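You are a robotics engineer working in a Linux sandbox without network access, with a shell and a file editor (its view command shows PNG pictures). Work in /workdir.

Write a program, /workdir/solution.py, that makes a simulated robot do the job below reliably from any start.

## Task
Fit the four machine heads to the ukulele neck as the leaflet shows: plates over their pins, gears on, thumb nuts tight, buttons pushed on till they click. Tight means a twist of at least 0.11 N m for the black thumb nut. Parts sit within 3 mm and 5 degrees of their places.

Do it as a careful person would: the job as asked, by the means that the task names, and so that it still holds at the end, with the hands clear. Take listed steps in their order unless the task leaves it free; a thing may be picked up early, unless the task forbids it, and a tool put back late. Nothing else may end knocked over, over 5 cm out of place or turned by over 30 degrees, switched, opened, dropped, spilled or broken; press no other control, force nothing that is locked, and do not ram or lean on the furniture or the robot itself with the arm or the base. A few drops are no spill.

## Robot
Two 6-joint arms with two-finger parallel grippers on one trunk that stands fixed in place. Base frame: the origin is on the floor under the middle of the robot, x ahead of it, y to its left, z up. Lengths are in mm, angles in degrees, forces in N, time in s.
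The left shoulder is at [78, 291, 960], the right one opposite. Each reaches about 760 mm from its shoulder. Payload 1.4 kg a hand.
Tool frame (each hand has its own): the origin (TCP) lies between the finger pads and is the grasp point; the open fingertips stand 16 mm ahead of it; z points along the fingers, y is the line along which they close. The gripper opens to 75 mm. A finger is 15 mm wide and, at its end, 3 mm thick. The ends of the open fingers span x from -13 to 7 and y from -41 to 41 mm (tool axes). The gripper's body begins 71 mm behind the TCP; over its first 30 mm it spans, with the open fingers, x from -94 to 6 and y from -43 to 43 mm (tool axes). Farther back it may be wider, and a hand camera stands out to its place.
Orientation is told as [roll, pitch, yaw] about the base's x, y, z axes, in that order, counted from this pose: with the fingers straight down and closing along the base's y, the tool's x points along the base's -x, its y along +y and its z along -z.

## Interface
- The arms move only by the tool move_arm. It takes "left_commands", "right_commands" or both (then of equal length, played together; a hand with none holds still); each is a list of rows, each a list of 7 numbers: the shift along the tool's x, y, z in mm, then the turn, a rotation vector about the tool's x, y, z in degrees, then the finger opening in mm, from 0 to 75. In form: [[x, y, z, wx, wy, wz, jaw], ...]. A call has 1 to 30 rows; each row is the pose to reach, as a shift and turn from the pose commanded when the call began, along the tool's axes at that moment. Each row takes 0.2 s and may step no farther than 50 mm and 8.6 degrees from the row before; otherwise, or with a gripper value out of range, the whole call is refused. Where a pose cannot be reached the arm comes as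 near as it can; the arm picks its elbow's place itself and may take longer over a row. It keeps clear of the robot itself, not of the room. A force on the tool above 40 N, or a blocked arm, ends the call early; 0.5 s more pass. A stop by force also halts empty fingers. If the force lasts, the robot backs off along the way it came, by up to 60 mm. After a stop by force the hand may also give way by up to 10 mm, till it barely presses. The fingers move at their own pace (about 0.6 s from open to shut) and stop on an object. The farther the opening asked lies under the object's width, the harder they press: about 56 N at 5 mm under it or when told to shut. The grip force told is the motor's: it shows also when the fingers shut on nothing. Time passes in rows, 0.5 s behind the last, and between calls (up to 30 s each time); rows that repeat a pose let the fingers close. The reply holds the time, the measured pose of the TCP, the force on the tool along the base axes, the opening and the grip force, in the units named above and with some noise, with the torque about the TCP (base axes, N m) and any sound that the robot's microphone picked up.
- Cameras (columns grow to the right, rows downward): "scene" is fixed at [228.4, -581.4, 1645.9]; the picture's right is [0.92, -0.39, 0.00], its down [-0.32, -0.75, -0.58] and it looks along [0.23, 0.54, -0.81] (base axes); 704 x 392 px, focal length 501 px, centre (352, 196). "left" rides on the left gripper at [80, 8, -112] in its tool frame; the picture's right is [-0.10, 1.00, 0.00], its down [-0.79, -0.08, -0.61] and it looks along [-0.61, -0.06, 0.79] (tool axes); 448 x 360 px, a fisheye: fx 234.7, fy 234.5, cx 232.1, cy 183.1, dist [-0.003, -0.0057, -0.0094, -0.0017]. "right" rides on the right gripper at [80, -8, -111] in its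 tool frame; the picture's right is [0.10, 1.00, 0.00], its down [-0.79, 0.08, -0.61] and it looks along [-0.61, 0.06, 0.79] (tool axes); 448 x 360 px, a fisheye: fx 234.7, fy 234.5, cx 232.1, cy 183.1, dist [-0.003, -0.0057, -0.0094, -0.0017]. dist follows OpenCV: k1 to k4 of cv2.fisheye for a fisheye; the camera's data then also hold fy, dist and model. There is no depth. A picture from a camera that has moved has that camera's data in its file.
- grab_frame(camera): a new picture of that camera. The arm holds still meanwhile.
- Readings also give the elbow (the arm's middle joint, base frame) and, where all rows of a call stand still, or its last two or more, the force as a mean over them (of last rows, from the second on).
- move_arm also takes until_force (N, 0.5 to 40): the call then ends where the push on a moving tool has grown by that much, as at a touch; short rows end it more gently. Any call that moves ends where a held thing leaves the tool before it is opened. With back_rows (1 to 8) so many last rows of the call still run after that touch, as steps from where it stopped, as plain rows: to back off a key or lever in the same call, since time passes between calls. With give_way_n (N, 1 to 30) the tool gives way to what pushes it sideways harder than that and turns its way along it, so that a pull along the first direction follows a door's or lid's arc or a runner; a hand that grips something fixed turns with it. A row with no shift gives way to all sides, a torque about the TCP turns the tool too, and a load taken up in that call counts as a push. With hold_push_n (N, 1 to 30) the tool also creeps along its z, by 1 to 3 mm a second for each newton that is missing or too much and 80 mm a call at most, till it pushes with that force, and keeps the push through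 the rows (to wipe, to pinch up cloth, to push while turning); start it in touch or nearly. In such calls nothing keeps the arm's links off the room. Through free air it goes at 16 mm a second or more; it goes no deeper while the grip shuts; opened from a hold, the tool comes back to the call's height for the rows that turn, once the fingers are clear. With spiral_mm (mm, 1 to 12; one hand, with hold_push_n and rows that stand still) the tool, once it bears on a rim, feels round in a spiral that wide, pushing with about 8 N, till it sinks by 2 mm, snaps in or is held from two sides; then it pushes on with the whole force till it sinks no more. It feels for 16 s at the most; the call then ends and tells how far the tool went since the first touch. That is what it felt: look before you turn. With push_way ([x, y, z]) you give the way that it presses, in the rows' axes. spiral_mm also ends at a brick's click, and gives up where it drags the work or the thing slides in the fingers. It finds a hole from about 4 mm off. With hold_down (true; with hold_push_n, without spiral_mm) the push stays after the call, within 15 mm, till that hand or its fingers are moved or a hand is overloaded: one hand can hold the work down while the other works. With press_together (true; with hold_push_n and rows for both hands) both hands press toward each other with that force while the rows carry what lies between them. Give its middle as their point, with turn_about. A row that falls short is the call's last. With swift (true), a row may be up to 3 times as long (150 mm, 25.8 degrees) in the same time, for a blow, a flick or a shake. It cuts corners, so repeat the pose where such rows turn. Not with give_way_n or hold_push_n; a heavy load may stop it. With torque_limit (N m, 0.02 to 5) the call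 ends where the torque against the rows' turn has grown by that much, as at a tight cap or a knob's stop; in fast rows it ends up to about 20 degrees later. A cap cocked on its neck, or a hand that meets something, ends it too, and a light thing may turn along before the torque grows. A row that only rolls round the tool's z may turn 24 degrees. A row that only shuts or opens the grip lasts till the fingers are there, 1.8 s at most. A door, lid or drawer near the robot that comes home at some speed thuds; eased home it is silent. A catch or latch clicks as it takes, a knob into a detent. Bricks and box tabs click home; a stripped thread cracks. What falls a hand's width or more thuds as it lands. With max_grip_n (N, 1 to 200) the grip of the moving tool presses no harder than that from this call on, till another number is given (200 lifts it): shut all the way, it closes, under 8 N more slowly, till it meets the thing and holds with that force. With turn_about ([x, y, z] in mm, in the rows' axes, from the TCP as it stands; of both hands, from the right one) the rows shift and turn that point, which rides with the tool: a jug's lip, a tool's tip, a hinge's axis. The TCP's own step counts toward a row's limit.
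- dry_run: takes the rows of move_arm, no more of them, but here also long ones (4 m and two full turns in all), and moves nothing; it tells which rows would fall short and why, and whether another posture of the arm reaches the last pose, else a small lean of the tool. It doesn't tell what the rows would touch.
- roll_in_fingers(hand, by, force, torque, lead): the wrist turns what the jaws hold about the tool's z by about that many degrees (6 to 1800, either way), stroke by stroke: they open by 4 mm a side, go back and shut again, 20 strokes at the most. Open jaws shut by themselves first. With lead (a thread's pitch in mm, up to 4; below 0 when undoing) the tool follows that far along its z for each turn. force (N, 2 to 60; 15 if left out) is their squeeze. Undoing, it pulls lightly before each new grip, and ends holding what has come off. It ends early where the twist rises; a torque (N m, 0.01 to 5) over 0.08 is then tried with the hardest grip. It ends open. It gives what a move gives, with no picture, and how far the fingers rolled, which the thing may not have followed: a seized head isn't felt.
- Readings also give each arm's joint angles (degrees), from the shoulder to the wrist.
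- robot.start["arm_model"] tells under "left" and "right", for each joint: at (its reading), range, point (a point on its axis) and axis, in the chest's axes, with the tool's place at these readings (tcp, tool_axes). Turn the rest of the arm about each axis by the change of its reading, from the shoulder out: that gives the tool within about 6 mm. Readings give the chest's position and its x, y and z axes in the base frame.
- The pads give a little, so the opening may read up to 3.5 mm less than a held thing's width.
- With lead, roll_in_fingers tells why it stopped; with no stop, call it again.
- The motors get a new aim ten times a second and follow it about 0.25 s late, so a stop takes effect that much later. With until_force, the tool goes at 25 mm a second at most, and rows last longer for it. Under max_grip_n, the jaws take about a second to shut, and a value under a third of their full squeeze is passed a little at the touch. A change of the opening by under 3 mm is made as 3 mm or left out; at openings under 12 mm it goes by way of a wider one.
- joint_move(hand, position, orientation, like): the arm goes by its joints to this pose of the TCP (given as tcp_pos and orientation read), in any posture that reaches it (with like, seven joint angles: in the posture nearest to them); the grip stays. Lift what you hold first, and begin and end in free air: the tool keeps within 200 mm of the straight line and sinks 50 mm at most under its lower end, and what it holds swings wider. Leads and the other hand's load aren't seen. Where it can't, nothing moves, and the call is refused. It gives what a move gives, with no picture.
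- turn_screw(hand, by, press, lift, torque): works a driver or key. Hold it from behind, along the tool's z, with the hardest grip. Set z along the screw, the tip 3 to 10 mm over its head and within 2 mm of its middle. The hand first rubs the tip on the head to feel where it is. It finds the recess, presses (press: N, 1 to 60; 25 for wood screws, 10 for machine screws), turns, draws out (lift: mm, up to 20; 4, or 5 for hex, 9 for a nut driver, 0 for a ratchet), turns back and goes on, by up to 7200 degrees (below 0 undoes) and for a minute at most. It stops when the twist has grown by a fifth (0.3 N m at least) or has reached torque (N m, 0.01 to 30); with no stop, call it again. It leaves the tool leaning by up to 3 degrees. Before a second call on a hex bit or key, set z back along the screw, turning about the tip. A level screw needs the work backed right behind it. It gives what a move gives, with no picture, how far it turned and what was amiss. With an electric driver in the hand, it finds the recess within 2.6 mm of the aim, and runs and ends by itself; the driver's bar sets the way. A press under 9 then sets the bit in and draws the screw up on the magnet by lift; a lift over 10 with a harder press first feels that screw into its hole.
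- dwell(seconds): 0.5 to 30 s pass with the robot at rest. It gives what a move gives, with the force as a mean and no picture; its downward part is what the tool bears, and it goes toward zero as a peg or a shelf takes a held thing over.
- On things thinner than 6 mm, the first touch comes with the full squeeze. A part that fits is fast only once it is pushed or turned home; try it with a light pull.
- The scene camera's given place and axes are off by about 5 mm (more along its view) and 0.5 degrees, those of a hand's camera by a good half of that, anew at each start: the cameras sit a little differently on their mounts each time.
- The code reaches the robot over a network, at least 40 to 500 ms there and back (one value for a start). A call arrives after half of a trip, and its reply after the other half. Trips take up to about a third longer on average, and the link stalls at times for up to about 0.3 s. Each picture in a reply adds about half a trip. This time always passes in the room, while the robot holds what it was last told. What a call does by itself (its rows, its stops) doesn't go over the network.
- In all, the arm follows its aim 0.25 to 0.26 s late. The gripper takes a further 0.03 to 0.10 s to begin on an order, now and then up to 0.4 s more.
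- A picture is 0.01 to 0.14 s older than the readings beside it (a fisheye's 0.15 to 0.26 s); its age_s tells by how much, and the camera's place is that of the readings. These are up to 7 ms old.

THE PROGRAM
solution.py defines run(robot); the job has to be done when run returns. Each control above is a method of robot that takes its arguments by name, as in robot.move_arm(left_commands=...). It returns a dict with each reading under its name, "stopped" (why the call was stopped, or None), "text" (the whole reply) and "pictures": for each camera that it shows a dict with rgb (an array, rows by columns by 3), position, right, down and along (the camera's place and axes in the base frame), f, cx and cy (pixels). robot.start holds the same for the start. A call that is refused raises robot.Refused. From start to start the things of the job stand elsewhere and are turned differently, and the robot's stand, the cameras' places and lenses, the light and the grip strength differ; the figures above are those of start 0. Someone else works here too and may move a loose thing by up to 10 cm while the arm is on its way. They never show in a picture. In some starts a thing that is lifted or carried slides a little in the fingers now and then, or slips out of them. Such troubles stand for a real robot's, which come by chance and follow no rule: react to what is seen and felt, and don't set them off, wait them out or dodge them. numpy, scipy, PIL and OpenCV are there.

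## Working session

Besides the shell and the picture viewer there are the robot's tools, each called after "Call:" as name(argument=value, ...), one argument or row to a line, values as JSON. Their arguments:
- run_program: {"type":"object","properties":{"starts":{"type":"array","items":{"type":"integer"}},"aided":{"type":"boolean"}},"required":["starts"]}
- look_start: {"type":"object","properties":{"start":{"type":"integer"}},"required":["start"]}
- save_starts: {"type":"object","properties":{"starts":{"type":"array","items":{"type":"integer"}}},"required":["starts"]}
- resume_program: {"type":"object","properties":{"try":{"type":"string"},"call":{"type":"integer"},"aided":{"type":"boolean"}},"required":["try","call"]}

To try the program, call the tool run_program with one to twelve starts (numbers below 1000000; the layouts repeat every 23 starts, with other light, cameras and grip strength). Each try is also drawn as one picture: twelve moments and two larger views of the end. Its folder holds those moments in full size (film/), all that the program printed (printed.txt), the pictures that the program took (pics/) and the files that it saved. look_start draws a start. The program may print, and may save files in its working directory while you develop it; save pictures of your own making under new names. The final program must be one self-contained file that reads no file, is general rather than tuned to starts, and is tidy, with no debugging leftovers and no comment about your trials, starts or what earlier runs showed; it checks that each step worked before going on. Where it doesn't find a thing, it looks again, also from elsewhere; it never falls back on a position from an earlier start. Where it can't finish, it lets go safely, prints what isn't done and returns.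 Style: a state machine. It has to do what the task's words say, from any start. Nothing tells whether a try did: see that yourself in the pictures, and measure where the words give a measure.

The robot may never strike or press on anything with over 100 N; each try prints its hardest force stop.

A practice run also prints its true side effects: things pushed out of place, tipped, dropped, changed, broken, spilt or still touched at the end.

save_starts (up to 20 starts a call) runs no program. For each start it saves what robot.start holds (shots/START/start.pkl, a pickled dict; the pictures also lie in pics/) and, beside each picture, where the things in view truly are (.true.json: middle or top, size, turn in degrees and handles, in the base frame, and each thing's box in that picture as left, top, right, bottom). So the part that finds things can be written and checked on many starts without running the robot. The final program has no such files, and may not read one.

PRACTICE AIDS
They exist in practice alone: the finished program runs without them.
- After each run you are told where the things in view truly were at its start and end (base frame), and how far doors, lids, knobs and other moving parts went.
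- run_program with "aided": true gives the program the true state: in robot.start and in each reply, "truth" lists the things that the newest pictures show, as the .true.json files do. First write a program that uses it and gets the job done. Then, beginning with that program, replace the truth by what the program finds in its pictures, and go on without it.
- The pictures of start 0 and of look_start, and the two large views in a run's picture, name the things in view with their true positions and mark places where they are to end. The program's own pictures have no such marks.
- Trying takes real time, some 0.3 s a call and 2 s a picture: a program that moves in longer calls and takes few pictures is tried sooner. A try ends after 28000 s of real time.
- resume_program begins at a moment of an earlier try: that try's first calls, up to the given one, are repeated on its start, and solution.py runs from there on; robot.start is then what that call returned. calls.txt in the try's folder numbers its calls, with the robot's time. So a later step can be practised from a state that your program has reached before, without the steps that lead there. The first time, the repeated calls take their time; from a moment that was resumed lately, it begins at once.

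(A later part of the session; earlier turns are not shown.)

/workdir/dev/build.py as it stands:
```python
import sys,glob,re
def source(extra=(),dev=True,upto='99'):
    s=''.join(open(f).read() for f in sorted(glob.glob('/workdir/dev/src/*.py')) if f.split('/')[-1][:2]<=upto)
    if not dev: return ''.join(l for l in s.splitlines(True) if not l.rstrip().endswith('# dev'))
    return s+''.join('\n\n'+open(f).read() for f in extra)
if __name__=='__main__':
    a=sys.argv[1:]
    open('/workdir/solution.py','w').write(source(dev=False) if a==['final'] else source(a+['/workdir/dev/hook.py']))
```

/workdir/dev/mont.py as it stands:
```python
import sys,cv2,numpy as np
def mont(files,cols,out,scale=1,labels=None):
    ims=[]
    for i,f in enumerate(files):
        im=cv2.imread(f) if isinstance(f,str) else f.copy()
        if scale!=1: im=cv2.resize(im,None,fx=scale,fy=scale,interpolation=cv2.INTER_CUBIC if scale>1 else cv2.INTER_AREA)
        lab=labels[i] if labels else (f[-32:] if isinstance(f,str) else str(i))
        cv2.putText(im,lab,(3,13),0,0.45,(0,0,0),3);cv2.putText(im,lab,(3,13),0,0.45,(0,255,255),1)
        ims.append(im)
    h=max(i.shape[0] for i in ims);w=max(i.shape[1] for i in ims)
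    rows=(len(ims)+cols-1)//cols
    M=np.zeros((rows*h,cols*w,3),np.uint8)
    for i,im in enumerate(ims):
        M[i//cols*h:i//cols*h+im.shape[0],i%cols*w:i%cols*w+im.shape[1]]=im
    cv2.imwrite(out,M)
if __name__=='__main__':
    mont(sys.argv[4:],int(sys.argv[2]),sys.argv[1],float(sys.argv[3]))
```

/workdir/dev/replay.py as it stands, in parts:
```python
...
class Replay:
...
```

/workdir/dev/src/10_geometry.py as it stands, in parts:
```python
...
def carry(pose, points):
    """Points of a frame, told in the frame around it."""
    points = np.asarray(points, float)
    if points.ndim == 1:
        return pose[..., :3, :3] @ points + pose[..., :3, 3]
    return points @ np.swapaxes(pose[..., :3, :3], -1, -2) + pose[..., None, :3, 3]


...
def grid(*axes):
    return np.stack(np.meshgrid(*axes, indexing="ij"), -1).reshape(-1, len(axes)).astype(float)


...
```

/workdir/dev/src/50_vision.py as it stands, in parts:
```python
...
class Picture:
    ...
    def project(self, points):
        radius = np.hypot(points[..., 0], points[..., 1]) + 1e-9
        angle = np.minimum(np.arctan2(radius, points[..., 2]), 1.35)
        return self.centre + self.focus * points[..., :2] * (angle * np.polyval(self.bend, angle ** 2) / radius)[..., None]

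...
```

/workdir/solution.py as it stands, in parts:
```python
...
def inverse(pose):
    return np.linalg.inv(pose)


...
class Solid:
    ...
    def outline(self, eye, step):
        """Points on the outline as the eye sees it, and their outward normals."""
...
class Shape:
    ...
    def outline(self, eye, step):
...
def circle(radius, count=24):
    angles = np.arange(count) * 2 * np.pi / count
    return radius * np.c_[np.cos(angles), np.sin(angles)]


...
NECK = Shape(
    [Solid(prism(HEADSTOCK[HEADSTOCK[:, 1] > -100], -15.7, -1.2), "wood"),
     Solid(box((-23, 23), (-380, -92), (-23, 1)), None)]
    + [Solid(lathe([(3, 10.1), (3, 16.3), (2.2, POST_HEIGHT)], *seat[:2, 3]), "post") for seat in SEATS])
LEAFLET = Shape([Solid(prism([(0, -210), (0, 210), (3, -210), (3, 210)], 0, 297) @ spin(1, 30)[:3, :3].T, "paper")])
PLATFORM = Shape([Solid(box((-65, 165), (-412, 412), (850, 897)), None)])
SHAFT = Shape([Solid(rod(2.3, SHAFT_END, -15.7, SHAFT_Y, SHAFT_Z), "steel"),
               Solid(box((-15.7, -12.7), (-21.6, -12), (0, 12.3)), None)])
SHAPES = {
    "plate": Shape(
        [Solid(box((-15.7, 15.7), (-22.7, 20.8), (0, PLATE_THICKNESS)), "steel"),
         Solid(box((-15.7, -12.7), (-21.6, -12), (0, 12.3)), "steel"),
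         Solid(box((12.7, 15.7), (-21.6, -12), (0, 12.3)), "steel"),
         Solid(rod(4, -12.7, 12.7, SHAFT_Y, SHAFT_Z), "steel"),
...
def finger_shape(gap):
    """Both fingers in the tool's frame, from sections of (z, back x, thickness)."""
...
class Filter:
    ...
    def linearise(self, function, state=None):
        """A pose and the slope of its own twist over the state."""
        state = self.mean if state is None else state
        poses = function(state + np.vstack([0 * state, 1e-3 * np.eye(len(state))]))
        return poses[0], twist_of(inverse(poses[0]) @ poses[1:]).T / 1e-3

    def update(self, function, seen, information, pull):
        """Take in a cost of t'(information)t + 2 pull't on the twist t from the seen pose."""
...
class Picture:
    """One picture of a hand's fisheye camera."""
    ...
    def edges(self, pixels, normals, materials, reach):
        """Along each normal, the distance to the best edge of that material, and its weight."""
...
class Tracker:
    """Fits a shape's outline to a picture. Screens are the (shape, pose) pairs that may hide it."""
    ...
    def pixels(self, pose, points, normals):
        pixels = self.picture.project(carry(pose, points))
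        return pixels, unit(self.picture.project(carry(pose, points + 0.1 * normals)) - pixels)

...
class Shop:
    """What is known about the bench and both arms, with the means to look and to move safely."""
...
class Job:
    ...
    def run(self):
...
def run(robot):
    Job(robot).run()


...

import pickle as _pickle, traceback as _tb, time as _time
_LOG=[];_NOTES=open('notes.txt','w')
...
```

```bash
cd /workdir; cat dev/lib.py; awk '/SURVEYED/{f=1} f' runs/021_start5/notes.txt | grep -v "see .* ok\|see neck\|STATE\|pick off\|touch\|line up\|confirm\|TIGHTEN\|UNDO\|REDO" | cut -c1-200 | head -130
```

```text
import sys,json,pickle,time
sys.path.insert(0,'/workdir/dev')
from build import source
from mont import mont
exec(compile(source(),'solution.py','exec'))
np.set_printoptions(suppress=True,precision=2,linewidth=190)
def note(*a,**k): pass
def trace(*a,**k): pass
def overlay(rgb,uv,size=380,cols=None,half=None):
    m=(uv.min(0)+uv.max(0))/2;h=half or np.clip(np.ptp(uv,axis=0).max()/2+8,20,230);z=size/2/h
    M=np.array([[-z,0,size/2+z*m[0]],[0,-z,size/2+z*m[1]]]);im=cv2.warpAffine(np.ascontiguousarray(rgb[...,::-1]),M,(size,size),flags=cv2.INTER_CUBIC)
    for i,p in enumerate(uv@M[:,:2].T+M[:,2]): cv2.circle(im,tuple((p*16).astype(int)),18,(0,255,0) if cols is None else cols[i],-1,cv2.LINE_AA,4)
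    return im
def show(tr,pose,size=380,half=None):
    P,N,M=tr.outline(pose)
    rgb=(255*(tr.picture.light/255)**(1/2.2)).round().astype(np.uint8)
    if len(P)<2: return cv2.resize(rgb[::-1,::-1,::-1],(size,size))
    uv,n=tr.pixels(pose,P,N);d,w=tr.picture.edges(uv,n,M,1.5)
    return overlay(rgb,uv,size,[(0,255,0) if a>.3 and abs(b)<1.2 else (255,0,255) for a,b in zip(w,d)],half)
[53 t=167] SURVEYED ('nut', 1.0, 550.0, 244.0) ('nut', 1.0, 609.0, -59.0) ('button', 1.0, 404.0, 130.0) ('button', 1.0, 402.0, -55.0) ('button', 1.0, 437.0, 16.0) ('button', 1.0, 334.0, 8.0) ('nut', 0
[53 t=167] PLAN plate 1 [ 405.77 -198.53  737.56] right 0.0 10.0 True 5.19 [517.04 -74.85 781.2 ] 0.12
[60 t=218] gap 6.0 54.4
[68 t=238] lower 0 13 0 [-1.03 -1.2  10.34 -0.21  0.19 -0.1 ] [-1.   0.5 -0.2]
[69 t=243] lower 0 0 4 [ 0.42 -0.98 -0.97 -0.27  0.01 -0.01] [-0.5 -0.2  3.3]
[72 t=249] AFTER plate [ 0.21 -0.08 -0.06 -0.01  0.49 -0.19]
[72 t=249] PLAN plate 2 [ 356.43 -350.13  740.18] right 0.0 5.0 False 17.58 [334.22  86.13 734.03] 150.0
[79 t=272] gap 9.0 55.2
[84 t=290] set down at 0.65 [0.8 0.6 3.5]
[86 t=296] PLAN plate 2 [343.5   80.62 740.57] left 180.0 30.0 True 8.68 [562.9   -7.02 784.21] -179.81
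[94 t=325] gap 9.2 54.5
[104 t=350] lower 0 13 0 [ 0.37 -0.29 11.26 -0.04 -0.13 -0.04] [ 1.8 -0.7  0. ]
[105 t=354] lower 0 0 4 [-0.67  0.04 -0.91  0.07  0.25 -0.04] [-1.5  0.8  2.5]
[108 t=360] AFTER plate [ 0.26 -0.79  1.17  0.13 -3.49  0.55]
[108 t=360] PLAN gear 1 [316.15 -79.3  742.77] right 30.0 15.0 True 5.43 [515.59 -71.41 790.51] 0.61
[116 t=387] gap 22.8 54.4
[122 t=403] lower 0 11 0 [-0.24 -0.57 10.04  0.04  0.19 -0.16] [-0.1 -0.2 -0.1]
[123 t=407] lower 0 5 3 [-0.11  0.42  4.83  0.05  0.04  0.14] [0.1 1.1 2.5]
[126 t=413] AFTER gear [ 0.04  0.11  0.03 -0.07 -0.01  0.  ]
[126 t=413] PLAN gear 2 [534.01 183.65 742.8 ] left 0.0 30.0 True 8.22 [561.19  -3.25 790.55] -29.35
[134 t=441] gap 22.6 54.3
[140 t=457] lower 0 11 0 [-1.19 -0.23  8.18 -0.09  0.33 -0.06] [ 0.4 -1.4 -0.2]
[141 t=462] lower 0 5 3 [-0.53 -0.23  0.42 -0.09  0.3  -0.06] [ 0.1 -0.4  2.3]
[144 t=467] AFTER gear [-0.4  -0.71 -0.26  0.14 -0.01  0.  ]
[144 t=467] PLAN nut 1 [550.33 243.89 744.23] left 0.0 30.0 True 8.02 [515.77 -72.1  798.96] -44.41
[151 t=490] gap 16.6 52.3
[157 t=507] lower 0 6 3 [ 0.72 -0.71  5.6  -0.11 -0.15 -0.29] [0.2 0.3 2.4]
[160 t=513] AFTER nut [ 0.15 -0.2   6.24  0.01  0.09 -0.  ]
[160 t=513] ARC right 10.0 [120 -48]
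[163 t=526] HEIGHT True [ 0.14 -0.08  5.54  0.04  0.07  0.  ]
[166 t=537] HEIGHT True [ 0.02 -0.01  6.14  0.05  0.02  0.  ]
[168 t=548] STROKE gap 16.4 12.8 [-0.9 -0.7  0. ] [-0.01 -0.03  0.02] 0.47 None
[171 t=562] STROKE gap 17.0 13.3 [-2.  -2.5  0.2] [ 0.06 -0.02  0.04] 0.38 None
[174 t=575] STROKE gap 17.2 13.0 [-1.8 -1.6  0.5] [0.   0.03 0.04] 0.48 None
[177 t=588] STROKE gap 16.4 11.7 [-4.5 -0.1  0.1] [ 0.07 -0.09 -0.01] 0.16 None
[179 t=599] STROKE gap 17.2 13.2 [2.  1.4 1.2] [-0.03  0.02  0.05] 0.66 None
[181 t=603] HEIGHT True [-0.04 -0.01  3.57  0.07 -0.05 -0.  ]
[182 t=610] STROKE gap 17.4 14.0 [-2.1 -2.   0.2] [ 0.03 -0.01  0.03] 0.33 None
[184 t=620] STROKE gap 16.4 10.3 [2.2 0.6 0.1] [ 0.06 -0.06  0.04] 0.63 None
[186 t=630] STROKE gap 17.2 14.1 [ 0.5 -0.1  1. ] [ 0.04 -0.04  0.02] 0.48 None
[188 t=641] STROKE gap 16.4 9.2 [0.2 0.1 2. ] [0.01 0.02 0.03] 0.38 None
[190 t=651] STROKE gap 17.0 12.4 [-1.7 -1.6 -0.6] [ 0.09 -0.04  0.03] 0.53 None
[192 t=655] HEIGHT True [-0.11 -0.    1.38  0.06 -0.13  0.  ]
[193 t=662] STROKE gap 17.4 13.4 [2.5 2.  1.6] [-0.03  0.05  0.05] 0.38 None
[195 t=672] STROKE gap 16.4 11.0 [-2.4 -0.9  0. ] [ 0.03 -0.07  0.  ] 0.42 None
[197 t=682] STROKE gap 17.2 13.1 [4.7 1.6 1.6] [-0.03  0.03  0.03] 0.53 None
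[199 t=693] STROKE gap 17.2 13.8 [-3.1 -1.8  0.2] [ 0.05 -0.03  0.05] 0.68 None
[201 t=703] STROKE gap 17.2 16.0 [-3.7 -1.9 -0.6] [ 0.03 -0.02  0.11] 1.08 None
[203 t=707] HEIGHT True [-0.15 -0.   -0.51  0.03 -0.2  -0.  ]
[216 t=729] PLATE [-0.35 -0.07  0.    0.    0.   -2.86]
[216 t=729] PLAN nut 2 [608.88 -59.42 744.06] left 0.0 -30.0 True inf [561.13  -3.91 798.87] 90.48
[216 t=729] TROUBLE no hand can take the thumb nut
[218 t=736] PLAN nut 2 [608.88 -59.42 744.06] left 0.0 -30.0 True inf [561.13  -3.91 798.87] 90.48
[218 t=736] TROUBLE no hand can take the thumb nut
[220 t=742] PLAN nut 2 [608.88 -59.42 744.06] left 0.0 -30.0 True inf [561.13  -3.91 798.87] 90.48
[220 t=742] TROUBLE no hand can take the thumb nut
[222 t=747] PLAN nut 2 [608.88 -59.42 744.06] left 0.0 -30.0 True inf [561.13  -3.91 798.87] 90.48
[222 t=747] TROUBLE no hand can take the thumb nut
[224 t=753] PLAN nut 2 [608.88 -59.42 744.06] left 0.0 -30.0 True inf [561.13  -3.91 798.87] 90.48
[224 t=753] TROUBLE no hand can take the thumb nut
[226 t=759] PLAN nut 2 [608.88 -59.42 744.06] left 0.0 -30.0 True inf [561.13  -3.91 798.87] 90.48
[226 t=759] TROUBLE no hand can take the thumb nut
[228 t=765] PLAN nut 2 [608.88 -59.42 744.06] left 0.0 -30.0 True inf [561.13  -3.91 798.87] 90.48
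[228 t=765] TROUBLE no hand can take the thumb nut
[230 t=771] PLAN nut 2 [608.88 -59.42 744.06] left 0.0 -30.0 True inf [561.13  -3.91 798.87] 90.48
[230 t=771] TROUBLE no hand can take the thumb nut
[232 t=777] PLAN button 1 [401.67 -54.82 743.51] right 0.0 10.0 True 4.6 [471.19 -87.35 790.72] -2.38
[233 t=779] TROUBLE the right arm ended early: stopped in row 4 (right hand): the force on the tool passed its limit at 40 N (the readings are from after the stop); the commanded pose is now the measu
[235 t=784] PLAN button 1 [401.67 -54.82 743.51] right 0.0 10.0 True 4.97 [471.19 -87.35 790.72] -2.38
[242 t=806] gap 25.8 52.7
[248 t=817] SHAFT [-23.35 -34.16   0.     0.    -0.    -2.77] [-15.07   0.82   0.01  -0.04   1.    -0.37]
[249 t=823] BUTTON -6.3 1.5 [-1.07 -0.88 -0.15 -0.01 -0.89 -0.26] [-1.4 -0.5 -1.3]
[250 t=827] BUTTON -2 2 [-0.63 -1.59 -0.07 -0.25 -0.1  -0.1 ] [-2.3 -0.8 -0.4]
[251 t=831] PUSH 13 [ 0.44 -1.54 -0.45 -0.45 -0.22 -0.24] snap None
[254 t=837] AFTER button [-0.09 -0.14 -0.02 -0.1   0.41 -0.54]
```

```bash
cd /workdir; for s in 0 16; do echo == $s; awk '/SURVEYED/{f=1} f' runs/021_start$s/notes.txt | grep -v "see .* ok\|see neck\|STATE\|pick off\|touch\|line up\|confirm\|TIGHTEN\|UNDO\|REDO\|STROKE" | cut -c1-130 | head -110; done
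```

```text
== 0
[52 t=167] SURVEYED ('button', 1.0, 465.0, 74.0) ('button', 1.0, 470.0, 194.0) ('button', 1.0, 365.0, 121.0) ('button', 1.0, 371.0
[52 t=167] PLAN plate 1 [ 458.15 -233.51  741.44] right 0.0 20.0 True 6.59 [517.23 -17.19 785.1 ] 0.99
[60 t=222] gap 6.0 55.8
[68 t=241] lower 0 13 0 [-0.44 -0.06 11.95 -0.08  0.06  0.1 ] [1.5 0.6 0.4]
[69 t=246] lower 0 0 4 [-0.79 -0.63  1.4  -0.27  0.06  0.11] [-0.4 -0.1  3.7]
[73 t=260] lower 1 0 4 [-1.08 -0.02  1.38 -0.22  0.33  0.04] [0.1 0.6 4.9]
[77 t=274] lower 2 0 4 [-1.13 -0.21  1.39 -0.08  0.22  0.06] [-0.5  0.1  4.9]
[81 t=288] lower 3 0 4 [-0.64 -0.4   1.34 -0.23  0.13  0.06] [-0.6  0.   3.6]
[85 t=302] lower 4 0 4 [-0.49 -0.07  1.22 -0.24  0.26  0.06] [ 0.5 -0.3  3.8]
[88 t=307] AFTER plate [ 0.17 -0.08  0.04  0.02  1.01 -0.41]
[88 t=307] PLAN plate 2 [454.41  -1.02 742.63] right 0.0 40.0 False 21.96 [347.13 -19.22 736.48] 60.0
[95 t=330] gap 6.0 55.7
[99 t=343] set down at 1.25 [-0.2  0.3  3.3]
[101 t=349] PLAN plate 2 [344.65 -29.37 744.15] left 180.0 20.0 True 7.31 [561.02  50.99 787.72] -178.99
[110 t=378] gap 6.0 56.3
[117 t=398] lower 0 13 0 [ 1.3  -0.38  8.7  -0.22 -0.35 -0.02] [-0.2  0.5 -1.3]
[118 t=403] lower 0 0 4 [ 1.69 -0.72 -0.84 -0.42 -0.33 -0.02] [-0.2 -0.7  3.6]
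[121 t=408] AFTER plate [-0.3  -0.31  0.25  0.38 -0.69  0.71]
[121 t=408] PLAN gear 1 [311.91  36.69 742.76] right 45.0 20.0 True 6.44 [517.72 -15.92 790.42] -13.97
[129 t=436] gap 22.8 56.5
[135 t=451] lower 0 11 0 [ 0.32 -0.39 11.01 -0.06 -0.13  0.08] [ 0.2 -0.3 -0.6]
[136 t=455] lower 0 5 3 [-0.43  0.03  5.89 -0.25  0.11  0.21] [-0.4 -1.   2.9]
[139 t=461] AFTER gear [ 0.03  0.26  0.01 -0.05 -0.04 -0.  ]
[139 t=461] PLAN gear 2 [421.74 145.55 742.99] left 0.0 25.0 True 7.25 [562.45  53.04 790.67] -28.92
[147 t=488] gap 22.1 56.3
[153 t=503] lower 0 11 0 [-0.12 -0.27 11.19 -0.04  0.22  0.03] [-1.4  0.7  0.4]
[154 t=507] lower 0 5 3 [ 0.06 -0.16  8.14 -0.04 -0.09 -0.07] [-0.8  0.9  2.9]
[158 t=521] lower 1 5 3 [-0.6   0.74  4.9   0.21  0.05 -0.09] [-0.3  0.4  1.9]
[161 t=526] AFTER gear [ 0.08 -0.32  0.03  0.2   0.05  0.  ]
[161 t=526] PLAN nut 1 [600.14 202.51 742.96] left 0.0 25.0 True 7.1 [517.87 -16.2  797.66] -58.94
[168 t=548] gap 16.6 53.9
[174 t=565] lower 0 6 3 [ 0.65 -0.24  5.48 -0.01  0.01 -0.  ] [ 0.  -0.8  2.8]
[177 t=571] AFTER nut [ 0.41 -0.22  6.37  0.04  0.16 -0.  ]
[177 t=571] ARC right 35.0 [104 -40]
[180 t=582] HEIGHT True [ 0.4  -0.17  6.06 -0.    0.18 -0.  ]
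[183 t=593] HEIGHT True [ 0.48 -0.02  6.26  0.01  0.1  -0.  ]
[198 t=654] HEIGHT True [ 0.45 -0.01  4.51 -0.01  0.01 -0.  ]
[209 t=700] HEIGHT True [ 0.42  0.    2.7  -0.01 -0.07  0.  ]
[220 t=747] HEIGHT True [ 0.38 -0.01  0.78 -0.04 -0.1  -0.  ]
[223 t=757] HEIGHT True [ 0.33 -0.03  0.32 -0.06 -0.09  0.  ]
[246 t=790] PLATE [-0.06  0.25  0.   -0.    0.   -1.19]
[246 t=790] PLAN nut 2 [564.01 142.3  743.69] left 270.0 30.0 True 8.45 [562.39  52.78 798.47] 31.04
[254 t=818] gap 16.6 52.6
[265 t=845] lower 0 6 3 [ 0.72  0.16  5.11 -0.01 -0.02 -0.08] [ 0.5 -1.   3.3]
[268 t=850] AFTER nut [ 0.02  0.12  6.08  0.07  0.15 -0.  ]
[268 t=850] ARC left 45.0 [ 40 -96]
[270 t=857]   see nut NO sup 0.19 n 48 sur 2.9 [ 1.89  2.9   2.89  0.39 -0.5   0.04]
[270 t=857] HEIGHT False [ 0.02  0.12  6.08  0.07  0.15 -0.  ]
[273 t=868] HEIGHT True [ 0.09  0.13  6.35 -0.15  0.17  0.  ]
[282 t=906] TROUBLE the thumb nut is not between the fingers
[285 t=911] AFTER nut [-0.    0.06  6.06  0.12 -0.07  0.  ]
[285 t=911] ARC left 45.0 [ 40 -96]
[288 t=923] HEIGHT True [-0.41  0.01  5.79 -0.08 -0.05  0.  ]
[291 t=935] HEIGHT True [-0.44 -0.1   5.69 -0.05 -0.11 -0.  ]
[306 t=994] HEIGHT True [-0.49 -0.12  4.55  0.05 -0.22  0.  ]
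[308 t=1004] TROUBLE the thumb nut is not between the fingers
[311 t=1010] AFTER nut [ 0.23  0.34  5.49  0.02 -0.   -0.  ]
[311 t=1010] ARC left 45.0 [ 40 -96]
[314 t=1022] HEIGHT True [-0.24  0.29  4.03 -0.07  0.02  0.  ]
[317 t=1033] HEIGHT True [-0.17  0.05  4.62  0.05 -0.01  0.  ]
[332 t=1092] HEIGHT True [-0.19  0.05  1.08  0.06  0.01  0.  ]
[334 t=1102] TROUBLE the thumb nut is not between the fingers
[337 t=1107] AFTER nut [-0.63 -0.23  3.02  1.55 -1.48  0.  ]
[337 t=1107] ARC left 40.0 [ 40 -88]
[340 t=1119] HEIGHT True [ 0.17  0.37  2.87  0.47 -1.06  0.  ]
[343 t=1129] HEIGHT True [ 0.15  0.58  3.41  0.43 -1.42 -0.  ]
[358 t=1186]   see nut NO sup 0.20 n 51 sur 2.9 [-1.42  1.53  5.12  0.41  0.54 -0.  ]
[358 t=1186] HEIGHT False [ 0.15  0.58  3.41  0.43 -1.42 -0.  ]
[369 t=1230]   see nut NO sup 0.18 n 51 sur 3.9 [-1.46  4.14  3.03  0.66  0.77 -0.15]
[369 t=1230] HEIGHT False [ 0.15  0.58  3.41  0.43 -1.42 -0.  ]
[374 t=1251] TROUBLE the left arm ended early: stopped in row 9 (left hand): the held thing left the tool; the commanded pose is n
[377 t=1257] AFTER nut [-0.79 -0.04 -0.88  0.54  3.06  0.  ]
[377 t=1257] ARC left 40.0 [ 40 -88]
[380 t=1266] HEIGHT True [-0.04  0.12 -0.49  1.39  0.59 -0.  ]
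[383 t=1276] HEIGHT True [-0.03  0.08 -0.21  0.94  0.15  0.  ]
[388 t=1296] TROUBLE the left arm ended early: stopped in row 9 (left hand): the held thing left the tool; the commanded pose is n
[391 t=1302] AFTER nut [-1.08 -0.11 -0.76 -0.5   1.55 -0.  ]
[391 t=1302] ARC left 40.0 [ 40 -88]
[394 t=1311] HEIGHT True [ 0.05  0.05 -0.32 -0.43  2.15  0.  ]
[397 t=1322] HEIGHT True [-0.04  0.19 -0.15 -0.81  1.91 -0.  ]
[404 t=1347]   see nut NO sup 0.15 n 52 sur 4.1 [-2.48  2.94  5.75  0.96  0.   -0.01]
[404 t=1347] HEIGHT False [-0.04  0.19 -0.15 -0.81  1.91 -0.  ]
[409 t=1365] TROUBLE the left arm ended early: stopped in row 9 (left hand): the held thing left the tool; the commanded pose is n
[412 t=1371] AFTER nut [-0.86  0.05 -0.67 -0.08  2.76 -0.  ]
[412 t=1371] ARC left 40.0 [ 40 -88]
[415 t=1380] HEIGHT True [ 0.17  0.24 -0.42  0.83  1.27 -0.  ]
[418 t=1390] HEIGHT True [ 0.07  0.31  0.13 -0.13  0.98 -0.  ]
[433 t=1447]   see nut NO sup 0.16 n 51 sur 2.6 [-1.46  0.89  4.77  0.14  0.64  0.03]
[433 t=1447] HEIGHT False [ 0.07  0.31  0.13 -0.13  0.98 -0.  ]
[436 t=1456]   see nut NO sup 0.19 n 52 sur 6.9 [-3.14  6.97  6.95  1.22  1.32 -0.18]
[436 t=1456] HEIGHT False [ 0.07  0.31  0.13 -0.13  0.98 -0.  ]
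[439 t=1466] HEIGHT True [ 0.03  0.37 -4.92 -0.1   1.24 -0.  ]
[499 t=1556] PLATE [-0.52 -0.43  0.    0.    0.    2.28]
[499 t=1556] PLAN button 1 [469.75 193.98 742.63] left 0.0 15.0 True 5.75 [474.13 -32.22 789.92] -0.1
[506 t=1577] gap 25.9 54.8
[512 t=1589]   see plate NO sup 1.00 n 8 sur 2.8 [-1.25 -1.53  0.97 -0.07  0.02  0.28]
[512 t=1589] SHAFT [-23.06 -33.75   0.     0.     0.    -1.19] [-15.84   0.9    1.3    1.08   0.8    0.77]
[513 t=1595] BUTTON -6.3 1.5 [-11.49   1.6   -2.01   0.31   1.24  -0.14] [-2.3  1.5 -0.7]
[514 t=1602] SEEK [-11.71   1.8   -1.48   0.34   0.73  -0.06]
[515 t=1607] BUTTON -6.3 1.5 [-11.44   2.32  -2.28   0.51   1.25  -0.17] [-2.6  0.7  0.3]
[516 t=1614] SEEK [-11.21   1.93  -1.86   0.33   0.73  -0.06]
[517 t=1619] BUTTON -6.3 1.5 [-11.47   2.06  -2.     0.52   1.26  -0.16] [-1.9 -0.2  0. ]
[518 t=1623] BUTTON -14.3 0 [-14.23   0.71   0.55   0.05   0.08   0.05] [-0.6  0.5 -0.4]
[519 t=1623] SHAFT [-23.06 -33.75   0.     0.     0.    -1.19] [-14.45   0.76   0.75   0.18   0.35  -0.05]
[520 t=1628] BUTTON -6.3 1.5 [-11.53   0.83  -1.55   0.38   1.24  -0.25] [-0.7 -0.4  0.2]
[521 t=1635] SEEK [-11.53   0.94  -1.19   0.19   0.82  -0.04]
[522 t=1640] BUTTON -6.3 1.5 [-11.44   1.32  -1.74   0.37   1.13  -0.15] [-2.1  0.2  0.3]
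[523 t=1646] SEEK [-11.5    1.47  -1.75   0.5    0.95  -0.03]
[524 t=1651] BUTTON -6.3 1.5 [-11.47   1.81  -2.19   0.57   1.13  -0.19] [-3.1 -0.4 -0.6]
[525 t=1656] BUTTON -14.3 0 [-14.42   0.6   -0.33   0.09   0.15   0.13] [-0.4  0.4 -0.1]
== 16
[56 t=169] SURVEYED ('nut', 1.0, 390.0, 144.0) ('nut', 1.0, 323.0, 100.0) ('button', 1.0, 278.0, -73.0) ('button', 1.0, 301.0, -19
[56 t=169] PLAN plate 1 [ 268.27 -256.79  740.65] right 0.0 -5.0 True 7.81 [424.74 -74.9  784.29] -0.33
[64 t=222] gap 9.4 58.5
[70 t=237] lower 0 13 0 [ 1.33  1.13 19.27  0.4  -0.32  0.02] [0.9 0.4 2.2]
[73 t=247] lower 1 13 0 [ 1.36  0.21 18.92  0.3  -0.2  -0.19] [-0.7 -0.4  0.9]
[76 t=258] lower 2 13 0 [-0.54 -0.22 12.49 -0.23  0.16  0.02] [-1.3 -0.1 -0.7]
[77 t=262] lower 0 0 4 [ 0.54  1.16 10.66  0.41 -0.04 -0.22] [-0.9 -0.9  7.1]
[81 t=275] lower 1 0 4 [ 0.7   1.24 10.17  0.6  -0.24 -0.11] [ 0.1 -0.6  6.8]
[85 t=288] lower 2 0 4 [ 0.87  1.39 10.14  0.52 -0.23 -0.15] [ 0.3 -0.9  6.1]
[89 t=300] lower 3 0 4 [ 0.99  1.1   9.47  0.43 -0.22 -0.14] [ 0.1 -0.8  7.4]
[93 t=313] lower 4 0 4 [ 1.5   1.36  9.53  0.4  -0.37 -0.  ] [1.3 0.4 8.3]
[97 t=326] lower 5 0 4 [ 1.59  1.43  9.37  0.49 -0.24 -0.15] [0.6 0.3 6.3]
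[97 t=326] TROUBLE the machine head plate does not go down its post
[102 t=346] set down at -1.47 [ 0.3 -0.3  2.5]
[104 t=351] PLAN plate 1 [ 316.1  -225.94  745.42] right 0.0 5.0 True 5.22 [424.53 -74.51 789.04] -0.18
[111 t=369] gap 6.1 57.5
[119 t=388] lower 0 13 0 [ 0.5  -0.61 12.98 -0.22 -0.05 -0.19] [ 0.  -0.6 -0.9]
[120 t=393] lower 0 0 4 [ 0.98 -0.36 -0.48 -0.09 -0.3  -0.08] [-0.4  0.2  4. ]
[123 t=398] AFTER plate [ 0.02 -0.   -0.09 -0.08  0.22 -0.38]
[123 t=398] PLAN plate 2 [364.43 -50.77 745.11] left 180.0 -10.0 False 19.87 [451.26 116.91 738.96] -135.0
[132 t=429] gap 9.2 57.7
[137 t=448] set down at 1.17 [ 1.  -0.3  2.9]
[139 t=454] PLAN plate 2 [459.65 126.05 743.88] left 180.0 10.0 True 5.18 [470.8   -7.01 787.46] 179.64
[146 t=472] gap 6.1 58.0
[157 t=496] lower 0 13 0 [ 0.13  0.18 10.81  0.06 -0.03  0.1 ] [-0.4 -0.5 -1.3]
[158 t=501] lower 0 0 4 [-0.58 -1.08  0.9  -0.17  0.11  0.15] [-1.   0.   6.1]
[161 t=506] AFTER plate [-0.5  -0.1   0.21  0.11 -0.77  0.07]
[161 t=506] PLAN gear 1 [ 251.23 -148.88  741.74] right 75.0 10.0 True 4.6 [423.69 -74.48 789.45] -75.27
[170 t=537] gap 22.8 58.1
[180 t=559] lower 0 11 0 [ 0.26 -0.54 11.24 -0.19  0.1  -0.14] [-0.9  0.1  0.2]
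[181 t=564] lower 0 5 3 [ 1.38  0.06  8.39  0.05 -0.16 -0.  ] [-1.3 -0.4  3.6]
[184 t=575] lower 1 5 3 [ 1.23  0.59  8.71  0.09 -0.18  0.08] [ 0.6 -0.1  5.4]
[187 t=587] lower 2 5 3 [ 0.49  1.02  8.19  0.06 -0.1   0.11] [-0.3  0.3  4.6]
[190 t=598] lower 3 5 3 [ 0.72  0.64  8.41  0.09 -0.15 -0.01] [ 0.7 -1.5  5.1]
[193 t=610] lower 4 5 3 [ 0.63  0.34  8.38  0.16 -0.11  0.03] [-0.6  0.1  4.7]
[196 t=621] lower 5 5 3 [-0.35  0.4   2.13  0.22  0.13 -0.18] [0.4 0.3 1. ]
[199 t=627] AFTER gear [ 0.11  0.68  1.94 -4.34 -2.45  0.  ]
[199 t=627] PLAN gear 1 [423.8  -73.42 794.49] right 30.0 10.0 True 4.62 [423.86 -74.41 788.56] -30.25
[204 t=642] gap 5.3 57.7
[204 t=642] TROUBLE the fingers did not close on the brass gear
[206 t=647] PLAN gear 1 [316.78 179.86 740.9 ] left 315.0 15.0 True 5.65 [423.8  -74.41 788.62] -0.26
[214 t=672] gap 22.1 58.1
[217 t=678] TROUBLE the part has shifted too far in the fingers
[221 t=693] set down at 2.37 [ 0.2 -0.9  3.7]
[223 t=699] PLAN gear 1 [345.55 -51.75 741.33] right 135.0 10.0 True 4.98 [423.88 -74.48 789.03] -135.29
[231 t=725] gap 22.8 57.5
[236 t=738] TROUBLE the part has shifted too far in the fingers
[241 t=757] set down at 2.19 [-0.7 -0.7  4.1]
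[243 t=763] PLAN gear 1 [345.36 -49.69 741.58] right 135.0 10.0 True 5.82 [423.19 -74.41 789.32] -135.36
[251 t=786] gap 23.1 57.4
[258 t=804] lower 0 11 0 [ 0.06 -0.69 10.73 -0.03 -0.07 -0.12] [-1.8  0.   0.4]
[259 t=808] lower 0 5 3 [ 0.7   0.61  8.87  0.11 -0.23  0.11] [-0.9 -0.4  3.9]
[263 t=820] lower 1 5 3 [-0.72 -0.2   9.15  0.1   0.2   0.13] [-1.7 -1.4  4.2]
[267 t=833] lower 2 5 3 [-0.72  0.42 10.55  0.03  0.11  0.13] [0.6 0.7 6.8]
[271 t=846] lower 3 5 3 [ 1.96  1.25 12.04  0.22 -0.52  0.18] [0.5 0.5 6.5]
[275 t=858] lower 4 5 3 [ 3.43  2.43 11.97  0.43 -0.77 -0.03] [-0.4  0.1  6.3]
[279 t=871] lower 5 5 3 [ 2.87  1.62  8.04  0.34 -0.43 -0.04] [-0.4  0.4  4.8]
[279 t=871] TROUBLE the brass gear does not go down its post
[284 t=889] set down at -1.66 [-0.6  0.   1.5]
[286 t=895] PLAN gear 1 [343.98 -51.96 741.84] right 120.0 10.0 True 5.02 [423.07 -74.47 789.67] -120.37
[294 t=918] gap 22.4 58.7
[300 t=932] TROUBLE the part has shifted too far in the fingers
[305 t=950] set down at 2.04 [-0.7 -0.9  5.5]
[307 t=956] PLAN gear 1 [345.46 -49.75 741.86] right 135.0 5.0 True 5.48 [423.07 -74.29 789.72] -105.37
[315 t=980] gap 23.0 57.9
[322 t=997] lower 0 11 0 [-0.62 -0.24 10.57 -0.12  0.28  0.16] [-0.5 -0.7 -1.5]
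[323 t=1001] lower 0 5 3 [ 0.29  0.75 10.14  0.28 -0.19  0.05] [-0.3 -0.5  5.8]
[327 t=1014] lower 1 5 3 [-1.65  0.27 10.96  0.21  0.11 -0.13] [-1.  -0.8  6.2]
[331 t=1026] lower 2 5 3 [-1.86  0.52 11.1   0.02  0.22  0.1 ] [-0.9 -0.6  7.9]
[335 t=1039] lower 3 5 3 [-2.25  0.62 11.12  0.12  0.37  0.1 ] [-0.1 -0.7  6.3]
[339 t=1051] lower 4 5 3 [-2.3   0.41 11.25 -0.02  0.39 -0.04] [-1.2 -0.7  5.5]
[343 t=1064] lower 5 5 3 [-2.37  0.66 11.43  0.07  0.49  0.14] [-0.8 -0.7  6.2]
[343 t=1064] TROUBLE the brass gear does not go down its post
[348 t=1083] set down at 2.91 [-0.1  0.5  5. ]
[350 t=1088] PLAN gear 1 [345.26 -50.61 742.04] right 15.0 10.0 True 5.08 [422.94 -74.24 789.91] -15.39
[357 t=1107] gap 22.4 56.8
[363 t=1124] lower 0 11 0 [ 0.07 -0.77 11.1  -0.12 -0.13  0.08] [-1.6 -1.1 -0.2]
[364 t=1128] lower 0 5 3 [ 0.48  0.27  8.21  0.01 -0.18  0.2 ] [-0.3 -0.2  4.7]
[368 t=1141] lower 1 5 3 [ 2.4   1.49 12.39  0.41 -0.6   0.18] [-0.7 -0.3  7.1]
[372 t=1154] lower 2 5 3 [ 2.27  1.45 12.1   0.34 -0.68  0.1 ] [-1.8  0.3  8. ]
[376 t=1166] lower 3 5 3 [ 3.08  1.02 13.46  0.15 -1.03  0.06] [-1.6 -0.5  8.2]
[380 t=1179] lower 4 5 3 [ 3.91  0.33 12.83  0.23 -1.04 -0.09] [-1.4 -0.9  6.9]
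[384 t=1192] lower 5 5 3 [ 4.82  0.62 12.61  0.3  -1.12 -0.23] [-0.4 -0.5  7.3]
[384 t=1192] TROUBLE the brass gear does not go down its post
[389 t=1211] set down at -0.39 [0.1 0.1 3.1]
[391 t=1216] PLAN gear 2 [344.43 -51.   742.44] right 135.0 10.0 True 4.97 [469.16  -6.54 790.31] -75.4
[399 t=1240] gap 22.8 57.3
[402 t=1247] TROUBLE the part has shifted too far in the fingers
[406 t=1262] set down at -0.28 [0.7 0.1 4.2]
[408 t=1267] PLAN gear 2 [343.42 -51.3  742.64] right 30.0 10.0 True 4.99 [469.21  -6.68 790.54] 29.61
[415 t=1286] gap 23.0 57.6
[418 t=1293] TROUBLE the part has shifted too far in the fingers
[422 t=1308] set down at 1.13 [-0.6 -0.1  3.9]
[424 t=1313] PLAN gear 2 [345.25 -51.31 742.81] right 45.0 10.0 True 5.73 [469.12  -6.58 790.73] 14.62
[426 t=1318]   see gear NO sup 0.23 n 48 sur 0.7 [ 1.03 -0.33 -0.01  0.   -0.01 -0.01]
[430 t=1333] PLAN gear 2 [343.44 -49.6  742.92] right 120.0 10.0 True 5.02 [469.12  -6.54 790.84] -60.37
[438 t=1358] gap 23.1 57.4
[441 t=1365] TROUBLE the part has shifted too far in the fingers
[445 t=1380] set down at 0.21 [-0.1 -0.4  4. ]
[447 t=1385] PLAN gear 2 [344.44 -51.51 743.11] left 195.0 15.0 True 5.57 [469.07  -6.51 791.04] 149.62
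[456 t=1414] gap 22.3 58.1
[459 t=1422] TROUBLE the part has shifted too far in the fingers
[463 t=1436] set down at 0.6 [ 0.6 -0.2  4.2]
[465 t=1442] PLAN gear 2 [425.74 111.73 743.34] left 30.0 15.0 True 5.48 [469.2   -6.61 791.25] -45.37
[472 t=1461] gap 22.3 58.2
[475 t=1467] TROUBLE the part has shifted too far in the fingers
[479 t=1482] set down at 0.71 [-0.2  0.7  2.9]
[481 t=1487] PLAN gear 2 [425.81 111.75 743.52] left 330.0 15.0 True 5.58 [469.26  -6.71 791.47] 14.59
[488 t=1506] gap 22.8 57.4
[491 t=1513] TROUBLE the part has shifted too far in the fingers
```

```bash
cd /workdir; cat > dev/lib.py <<'E'
import sys,json,pickle,time,os,glob
sys.path.insert(0,'/workdir/dev')
from build import source
from mont import mont
_own=os.environ.get('SOL')
if _own: exec(compile(open(glob.glob(f'/workdir/runs/{_own}*')[0]+'/solution.py').read().split('import pickle as _pickle')[0],'own.py','exec'))
else: exec(compile(source(),'solution.py','exec'))
np.set_printoptions(suppress=True,precision=2,linewidth=190)
def note(*a,**k): pass
def trace(*a,**k): pass
def overlay(rgb,uv,size=380,cols=None,half=None):
    m=(uv.min(0)+uv.max(0))/2;h=half or np.clip(np.ptp(uv,axis=0).max()/2+8,20,230);z=size/2/h
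    M=np.array([[-z,0,size/2+z*m[0]],[0,-z,size/2+z*m[1]]]);im=cv2.warpAffine(np.ascontiguousarray(rgb[...,::-1]),M,(size,size),flags=cv2.INTER_CUBIC)
    for i,p in enumerate(uv@M[:,:2].T+M[:,2]):
        if cols is not False: cv2.circle(im,tuple((p*16).astype(int)),18,(0,255,0) if cols is None else cols[i],-1,cv2.LINE_AA,4)
    return im
def show(tr,pose,size=380,half=None,dots=True):
    P,N,M=tr.outline(pose)
    rgb=(255*(tr.picture.light/255)**(1/2.2)).round().astype(np.uint8)
    if len(P)<2: return cv2.resize(rgb[::-1,::-1,::-1],(size,size))
    uv,n=tr.pixels(pose,P,N);d,w=tr.picture.edges(uv,n,M,1.5)
    return overlay(rgb,uv,size,dots and [(0,255,0) if a>.3 and abs(b)<1.2 else (255,0,255) for a,b in zip(w,d)],half)
def sheet(ims,cols=5,path='/workdir/out/m.png'):
    ims=list(ims)
    while len(ims)%cols and len(ims)>cols: ims.append(0*ims[0])
    cv2.imwrite(path,np.vstack([np.hstack(ims[i:i+cols]) for i in range(0,len(ims),cols)]))
def label(im,text):
    for k,t in enumerate(text.split('\n')): cv2.putText(im,t,(3,14+15*k),0,.45,(255,255,0),1,cv2.LINE_AA)
    return im
E
cat > dev/cases.py <<'E'
"SOL=RUN python3 dev/cases.py  -> out/cases/RUN.pkl with every sighting of the run, replayed with its own program"
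from replay import *
name=os.environ['SOL'];out=[];names={id(NECK):'NECK',id(LEAFLET):'LEAFLET',id(PLATFORM):'PLATFORM',**{id(v):k for k,v in SHAPES.items()}}
r=Replay(name);lib.note=lambda *a:None
look=Shop.look;take=Shop.take_in;cur={}
def mylook(s,arm):
    cur.update(arm=arm,colour=s.bench_colours[arm.side],gap=arm.gap);return look(s,arm)
def mytake(s,tracker,thing,support,count,slack,function):
    e,sl=s.belief.linearise(function);cur.update(expected=e,cov=sl@s.belief.cov@sl.T,slack=slack,thing=thing,shop=s);return take(s,tracker,thing,support,count,slack,function)
def tr(tag,*a):
    if tag!='sight' or cur['thing'] is None: return
    nm,t,g,off,cov,sur,good=a;s=cur['shop'];th=cur['thing'];arm=cur['arm']
    out.append(dict(run=name,call=r.n,kind=th.kind,shifted='*' in nm,good=good,support=g.support,pose=g.pose,expected=cur['expected'],cov=cur['cov'],slack=cur['slack'],
      where='bench' if th.parent is s.bench else 'neck' if th.parent is s.neck else 'hand',file=r.files[r.k-1],data=r.log[r.n-1][2]['pictures'][arm.side],colour=cur['colour'],gap=cur['gap'],
      screens=[(names.get(id(sh),'fingers'),inverse(p)) for sh,p in t.screens],shaft=t.shape is SHAFT))
Shop.look=mylook;Shop.take_in=mytake;lib.trace=tr
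try: lib.run(r)
except End as e: print('replay',e,r.n,len(r.log))
os.makedirs('out/cases',exist_ok=True);pickle.dump(out,open(f'out/cases/{name}.pkl','wb'));print(name,len(out))
E
cat >> dev/lib.py <<'E'
def cases(pattern='*',**want):
    return [c for f in sorted(glob.glob(f'/workdir/out/cases/{pattern}.pkl')) for c in pickle.load(open(f,'rb')) if all(c[k]==v for k,v in want.items())]
def case_tracker(c,shape):
    pic=Picture(dict(c['data'],rgb=cv2.imread(c['file'])[...,::-1].copy()),c['colour'])
    table=dict(SHAPES,NECK=NECK,LEAFLET=LEAFLET,PLATFORM=PLATFORM,fingers=finger_shape(round(c['gap'],1)))
    return Tracker(pic,shape,[(table[n],p) for n,p in c['screens']])
E
time (for s in 0 16; do SOL=021_start$s python3 dev/cases.py 2>&1 | tail -1 & done; wait; for s in 5 14; do SOL=021_start$s python3 dev/cases.py 2>&1 | tail -1 & done; wait)
```

```text
021_start16 258
021_start0 390
021_start14 18
021_start5 107
real	2m51.888s
user	5m19.289s
sys	0m7.868s
```

```bash
cd /workdir; cat > dev/t5.py <<'E'
from lib import *
C=cases(kind='gear',where='hand');print(len(C))
ims=[]
for c in C[::max(1,len(C)//15)][:15]:
    t=case_tracker(c,SHAPES['gear']);ims.append(label(show(t,c['expected'],300,half=42,dots=False),f"{c['run']} {c['call']}"))
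sheet(ims)
E
python3 dev/t5.py
```

```text
66
```

View /workdir/out/m.png

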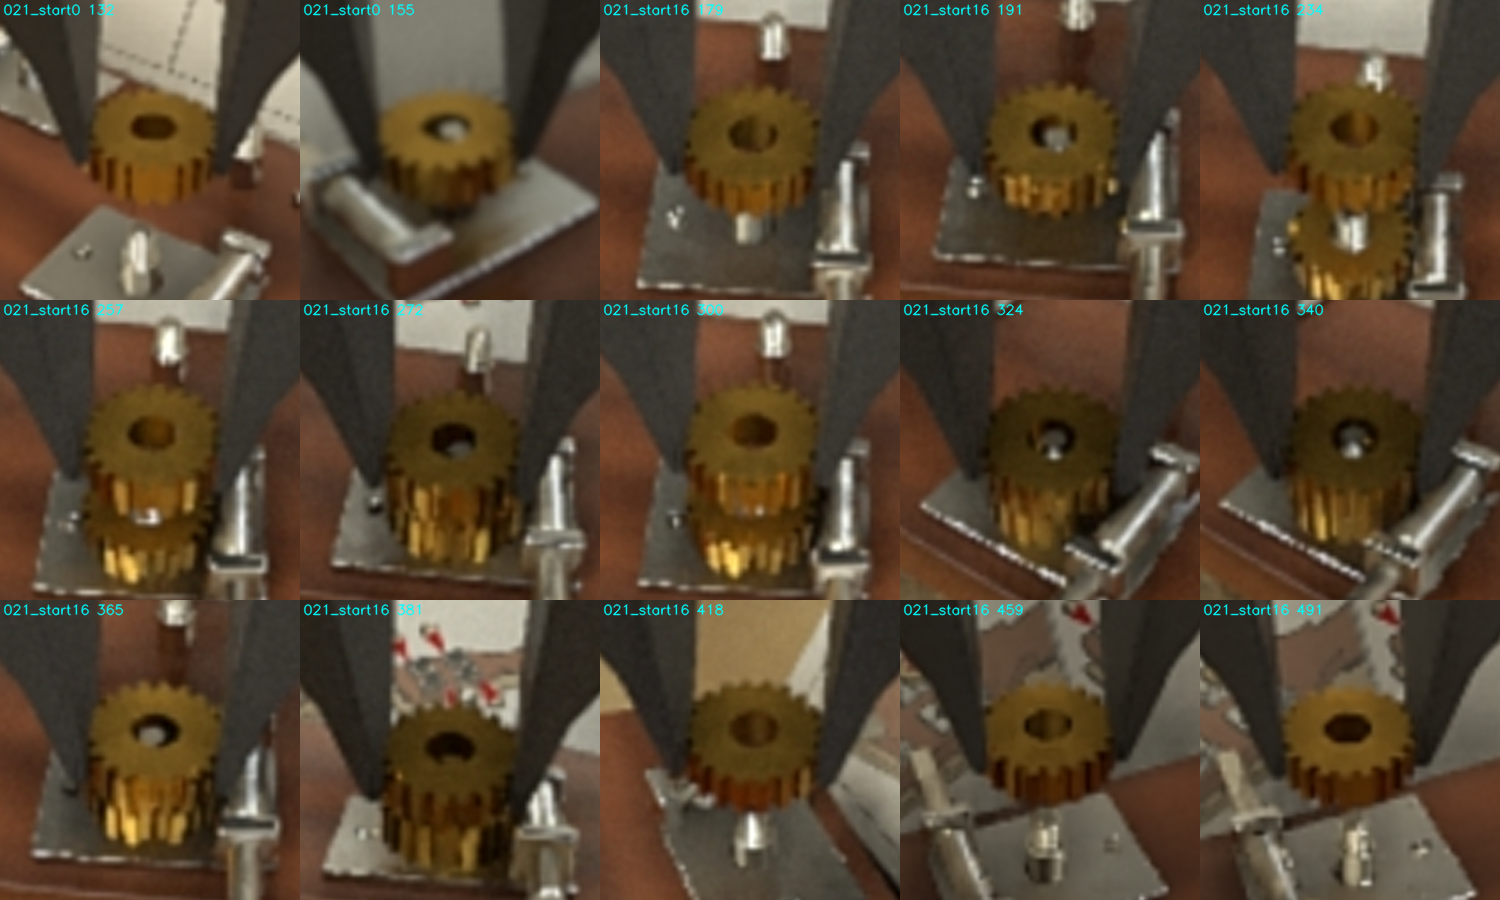

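```bash
cd /workdir; cat > dev/t5.py <<'E'
from lib import *
def top(c,pose,z,half,size=250,centre=(0,0)):
    t=case_tracker(c,SHAPES['gear']);rgb=cv2.imread(c['file'])
    s=np.linspace(-half,half,size);P=grid(s,s,[z])+(*centre,0)
    uv=t.picture.project(carry(pose,P)).reshape(size,size,2).astype(np.float32)
    im=cv2.remap(rgb,uv,None,cv2.INTER_CUBIC);return np.clip(im*(190/np.percentile(im,97)),0,255).astype(np.uint8)
C=cases(kind='gear',where='hand')
ims=[label(top(c,c['expected'],8,14),f"{c['run'][4:]} {c['call']}") for c in C[::4][:18]]
sheet(ims,6)
E
python3 dev/t5.py
```

```text
(no output)
```

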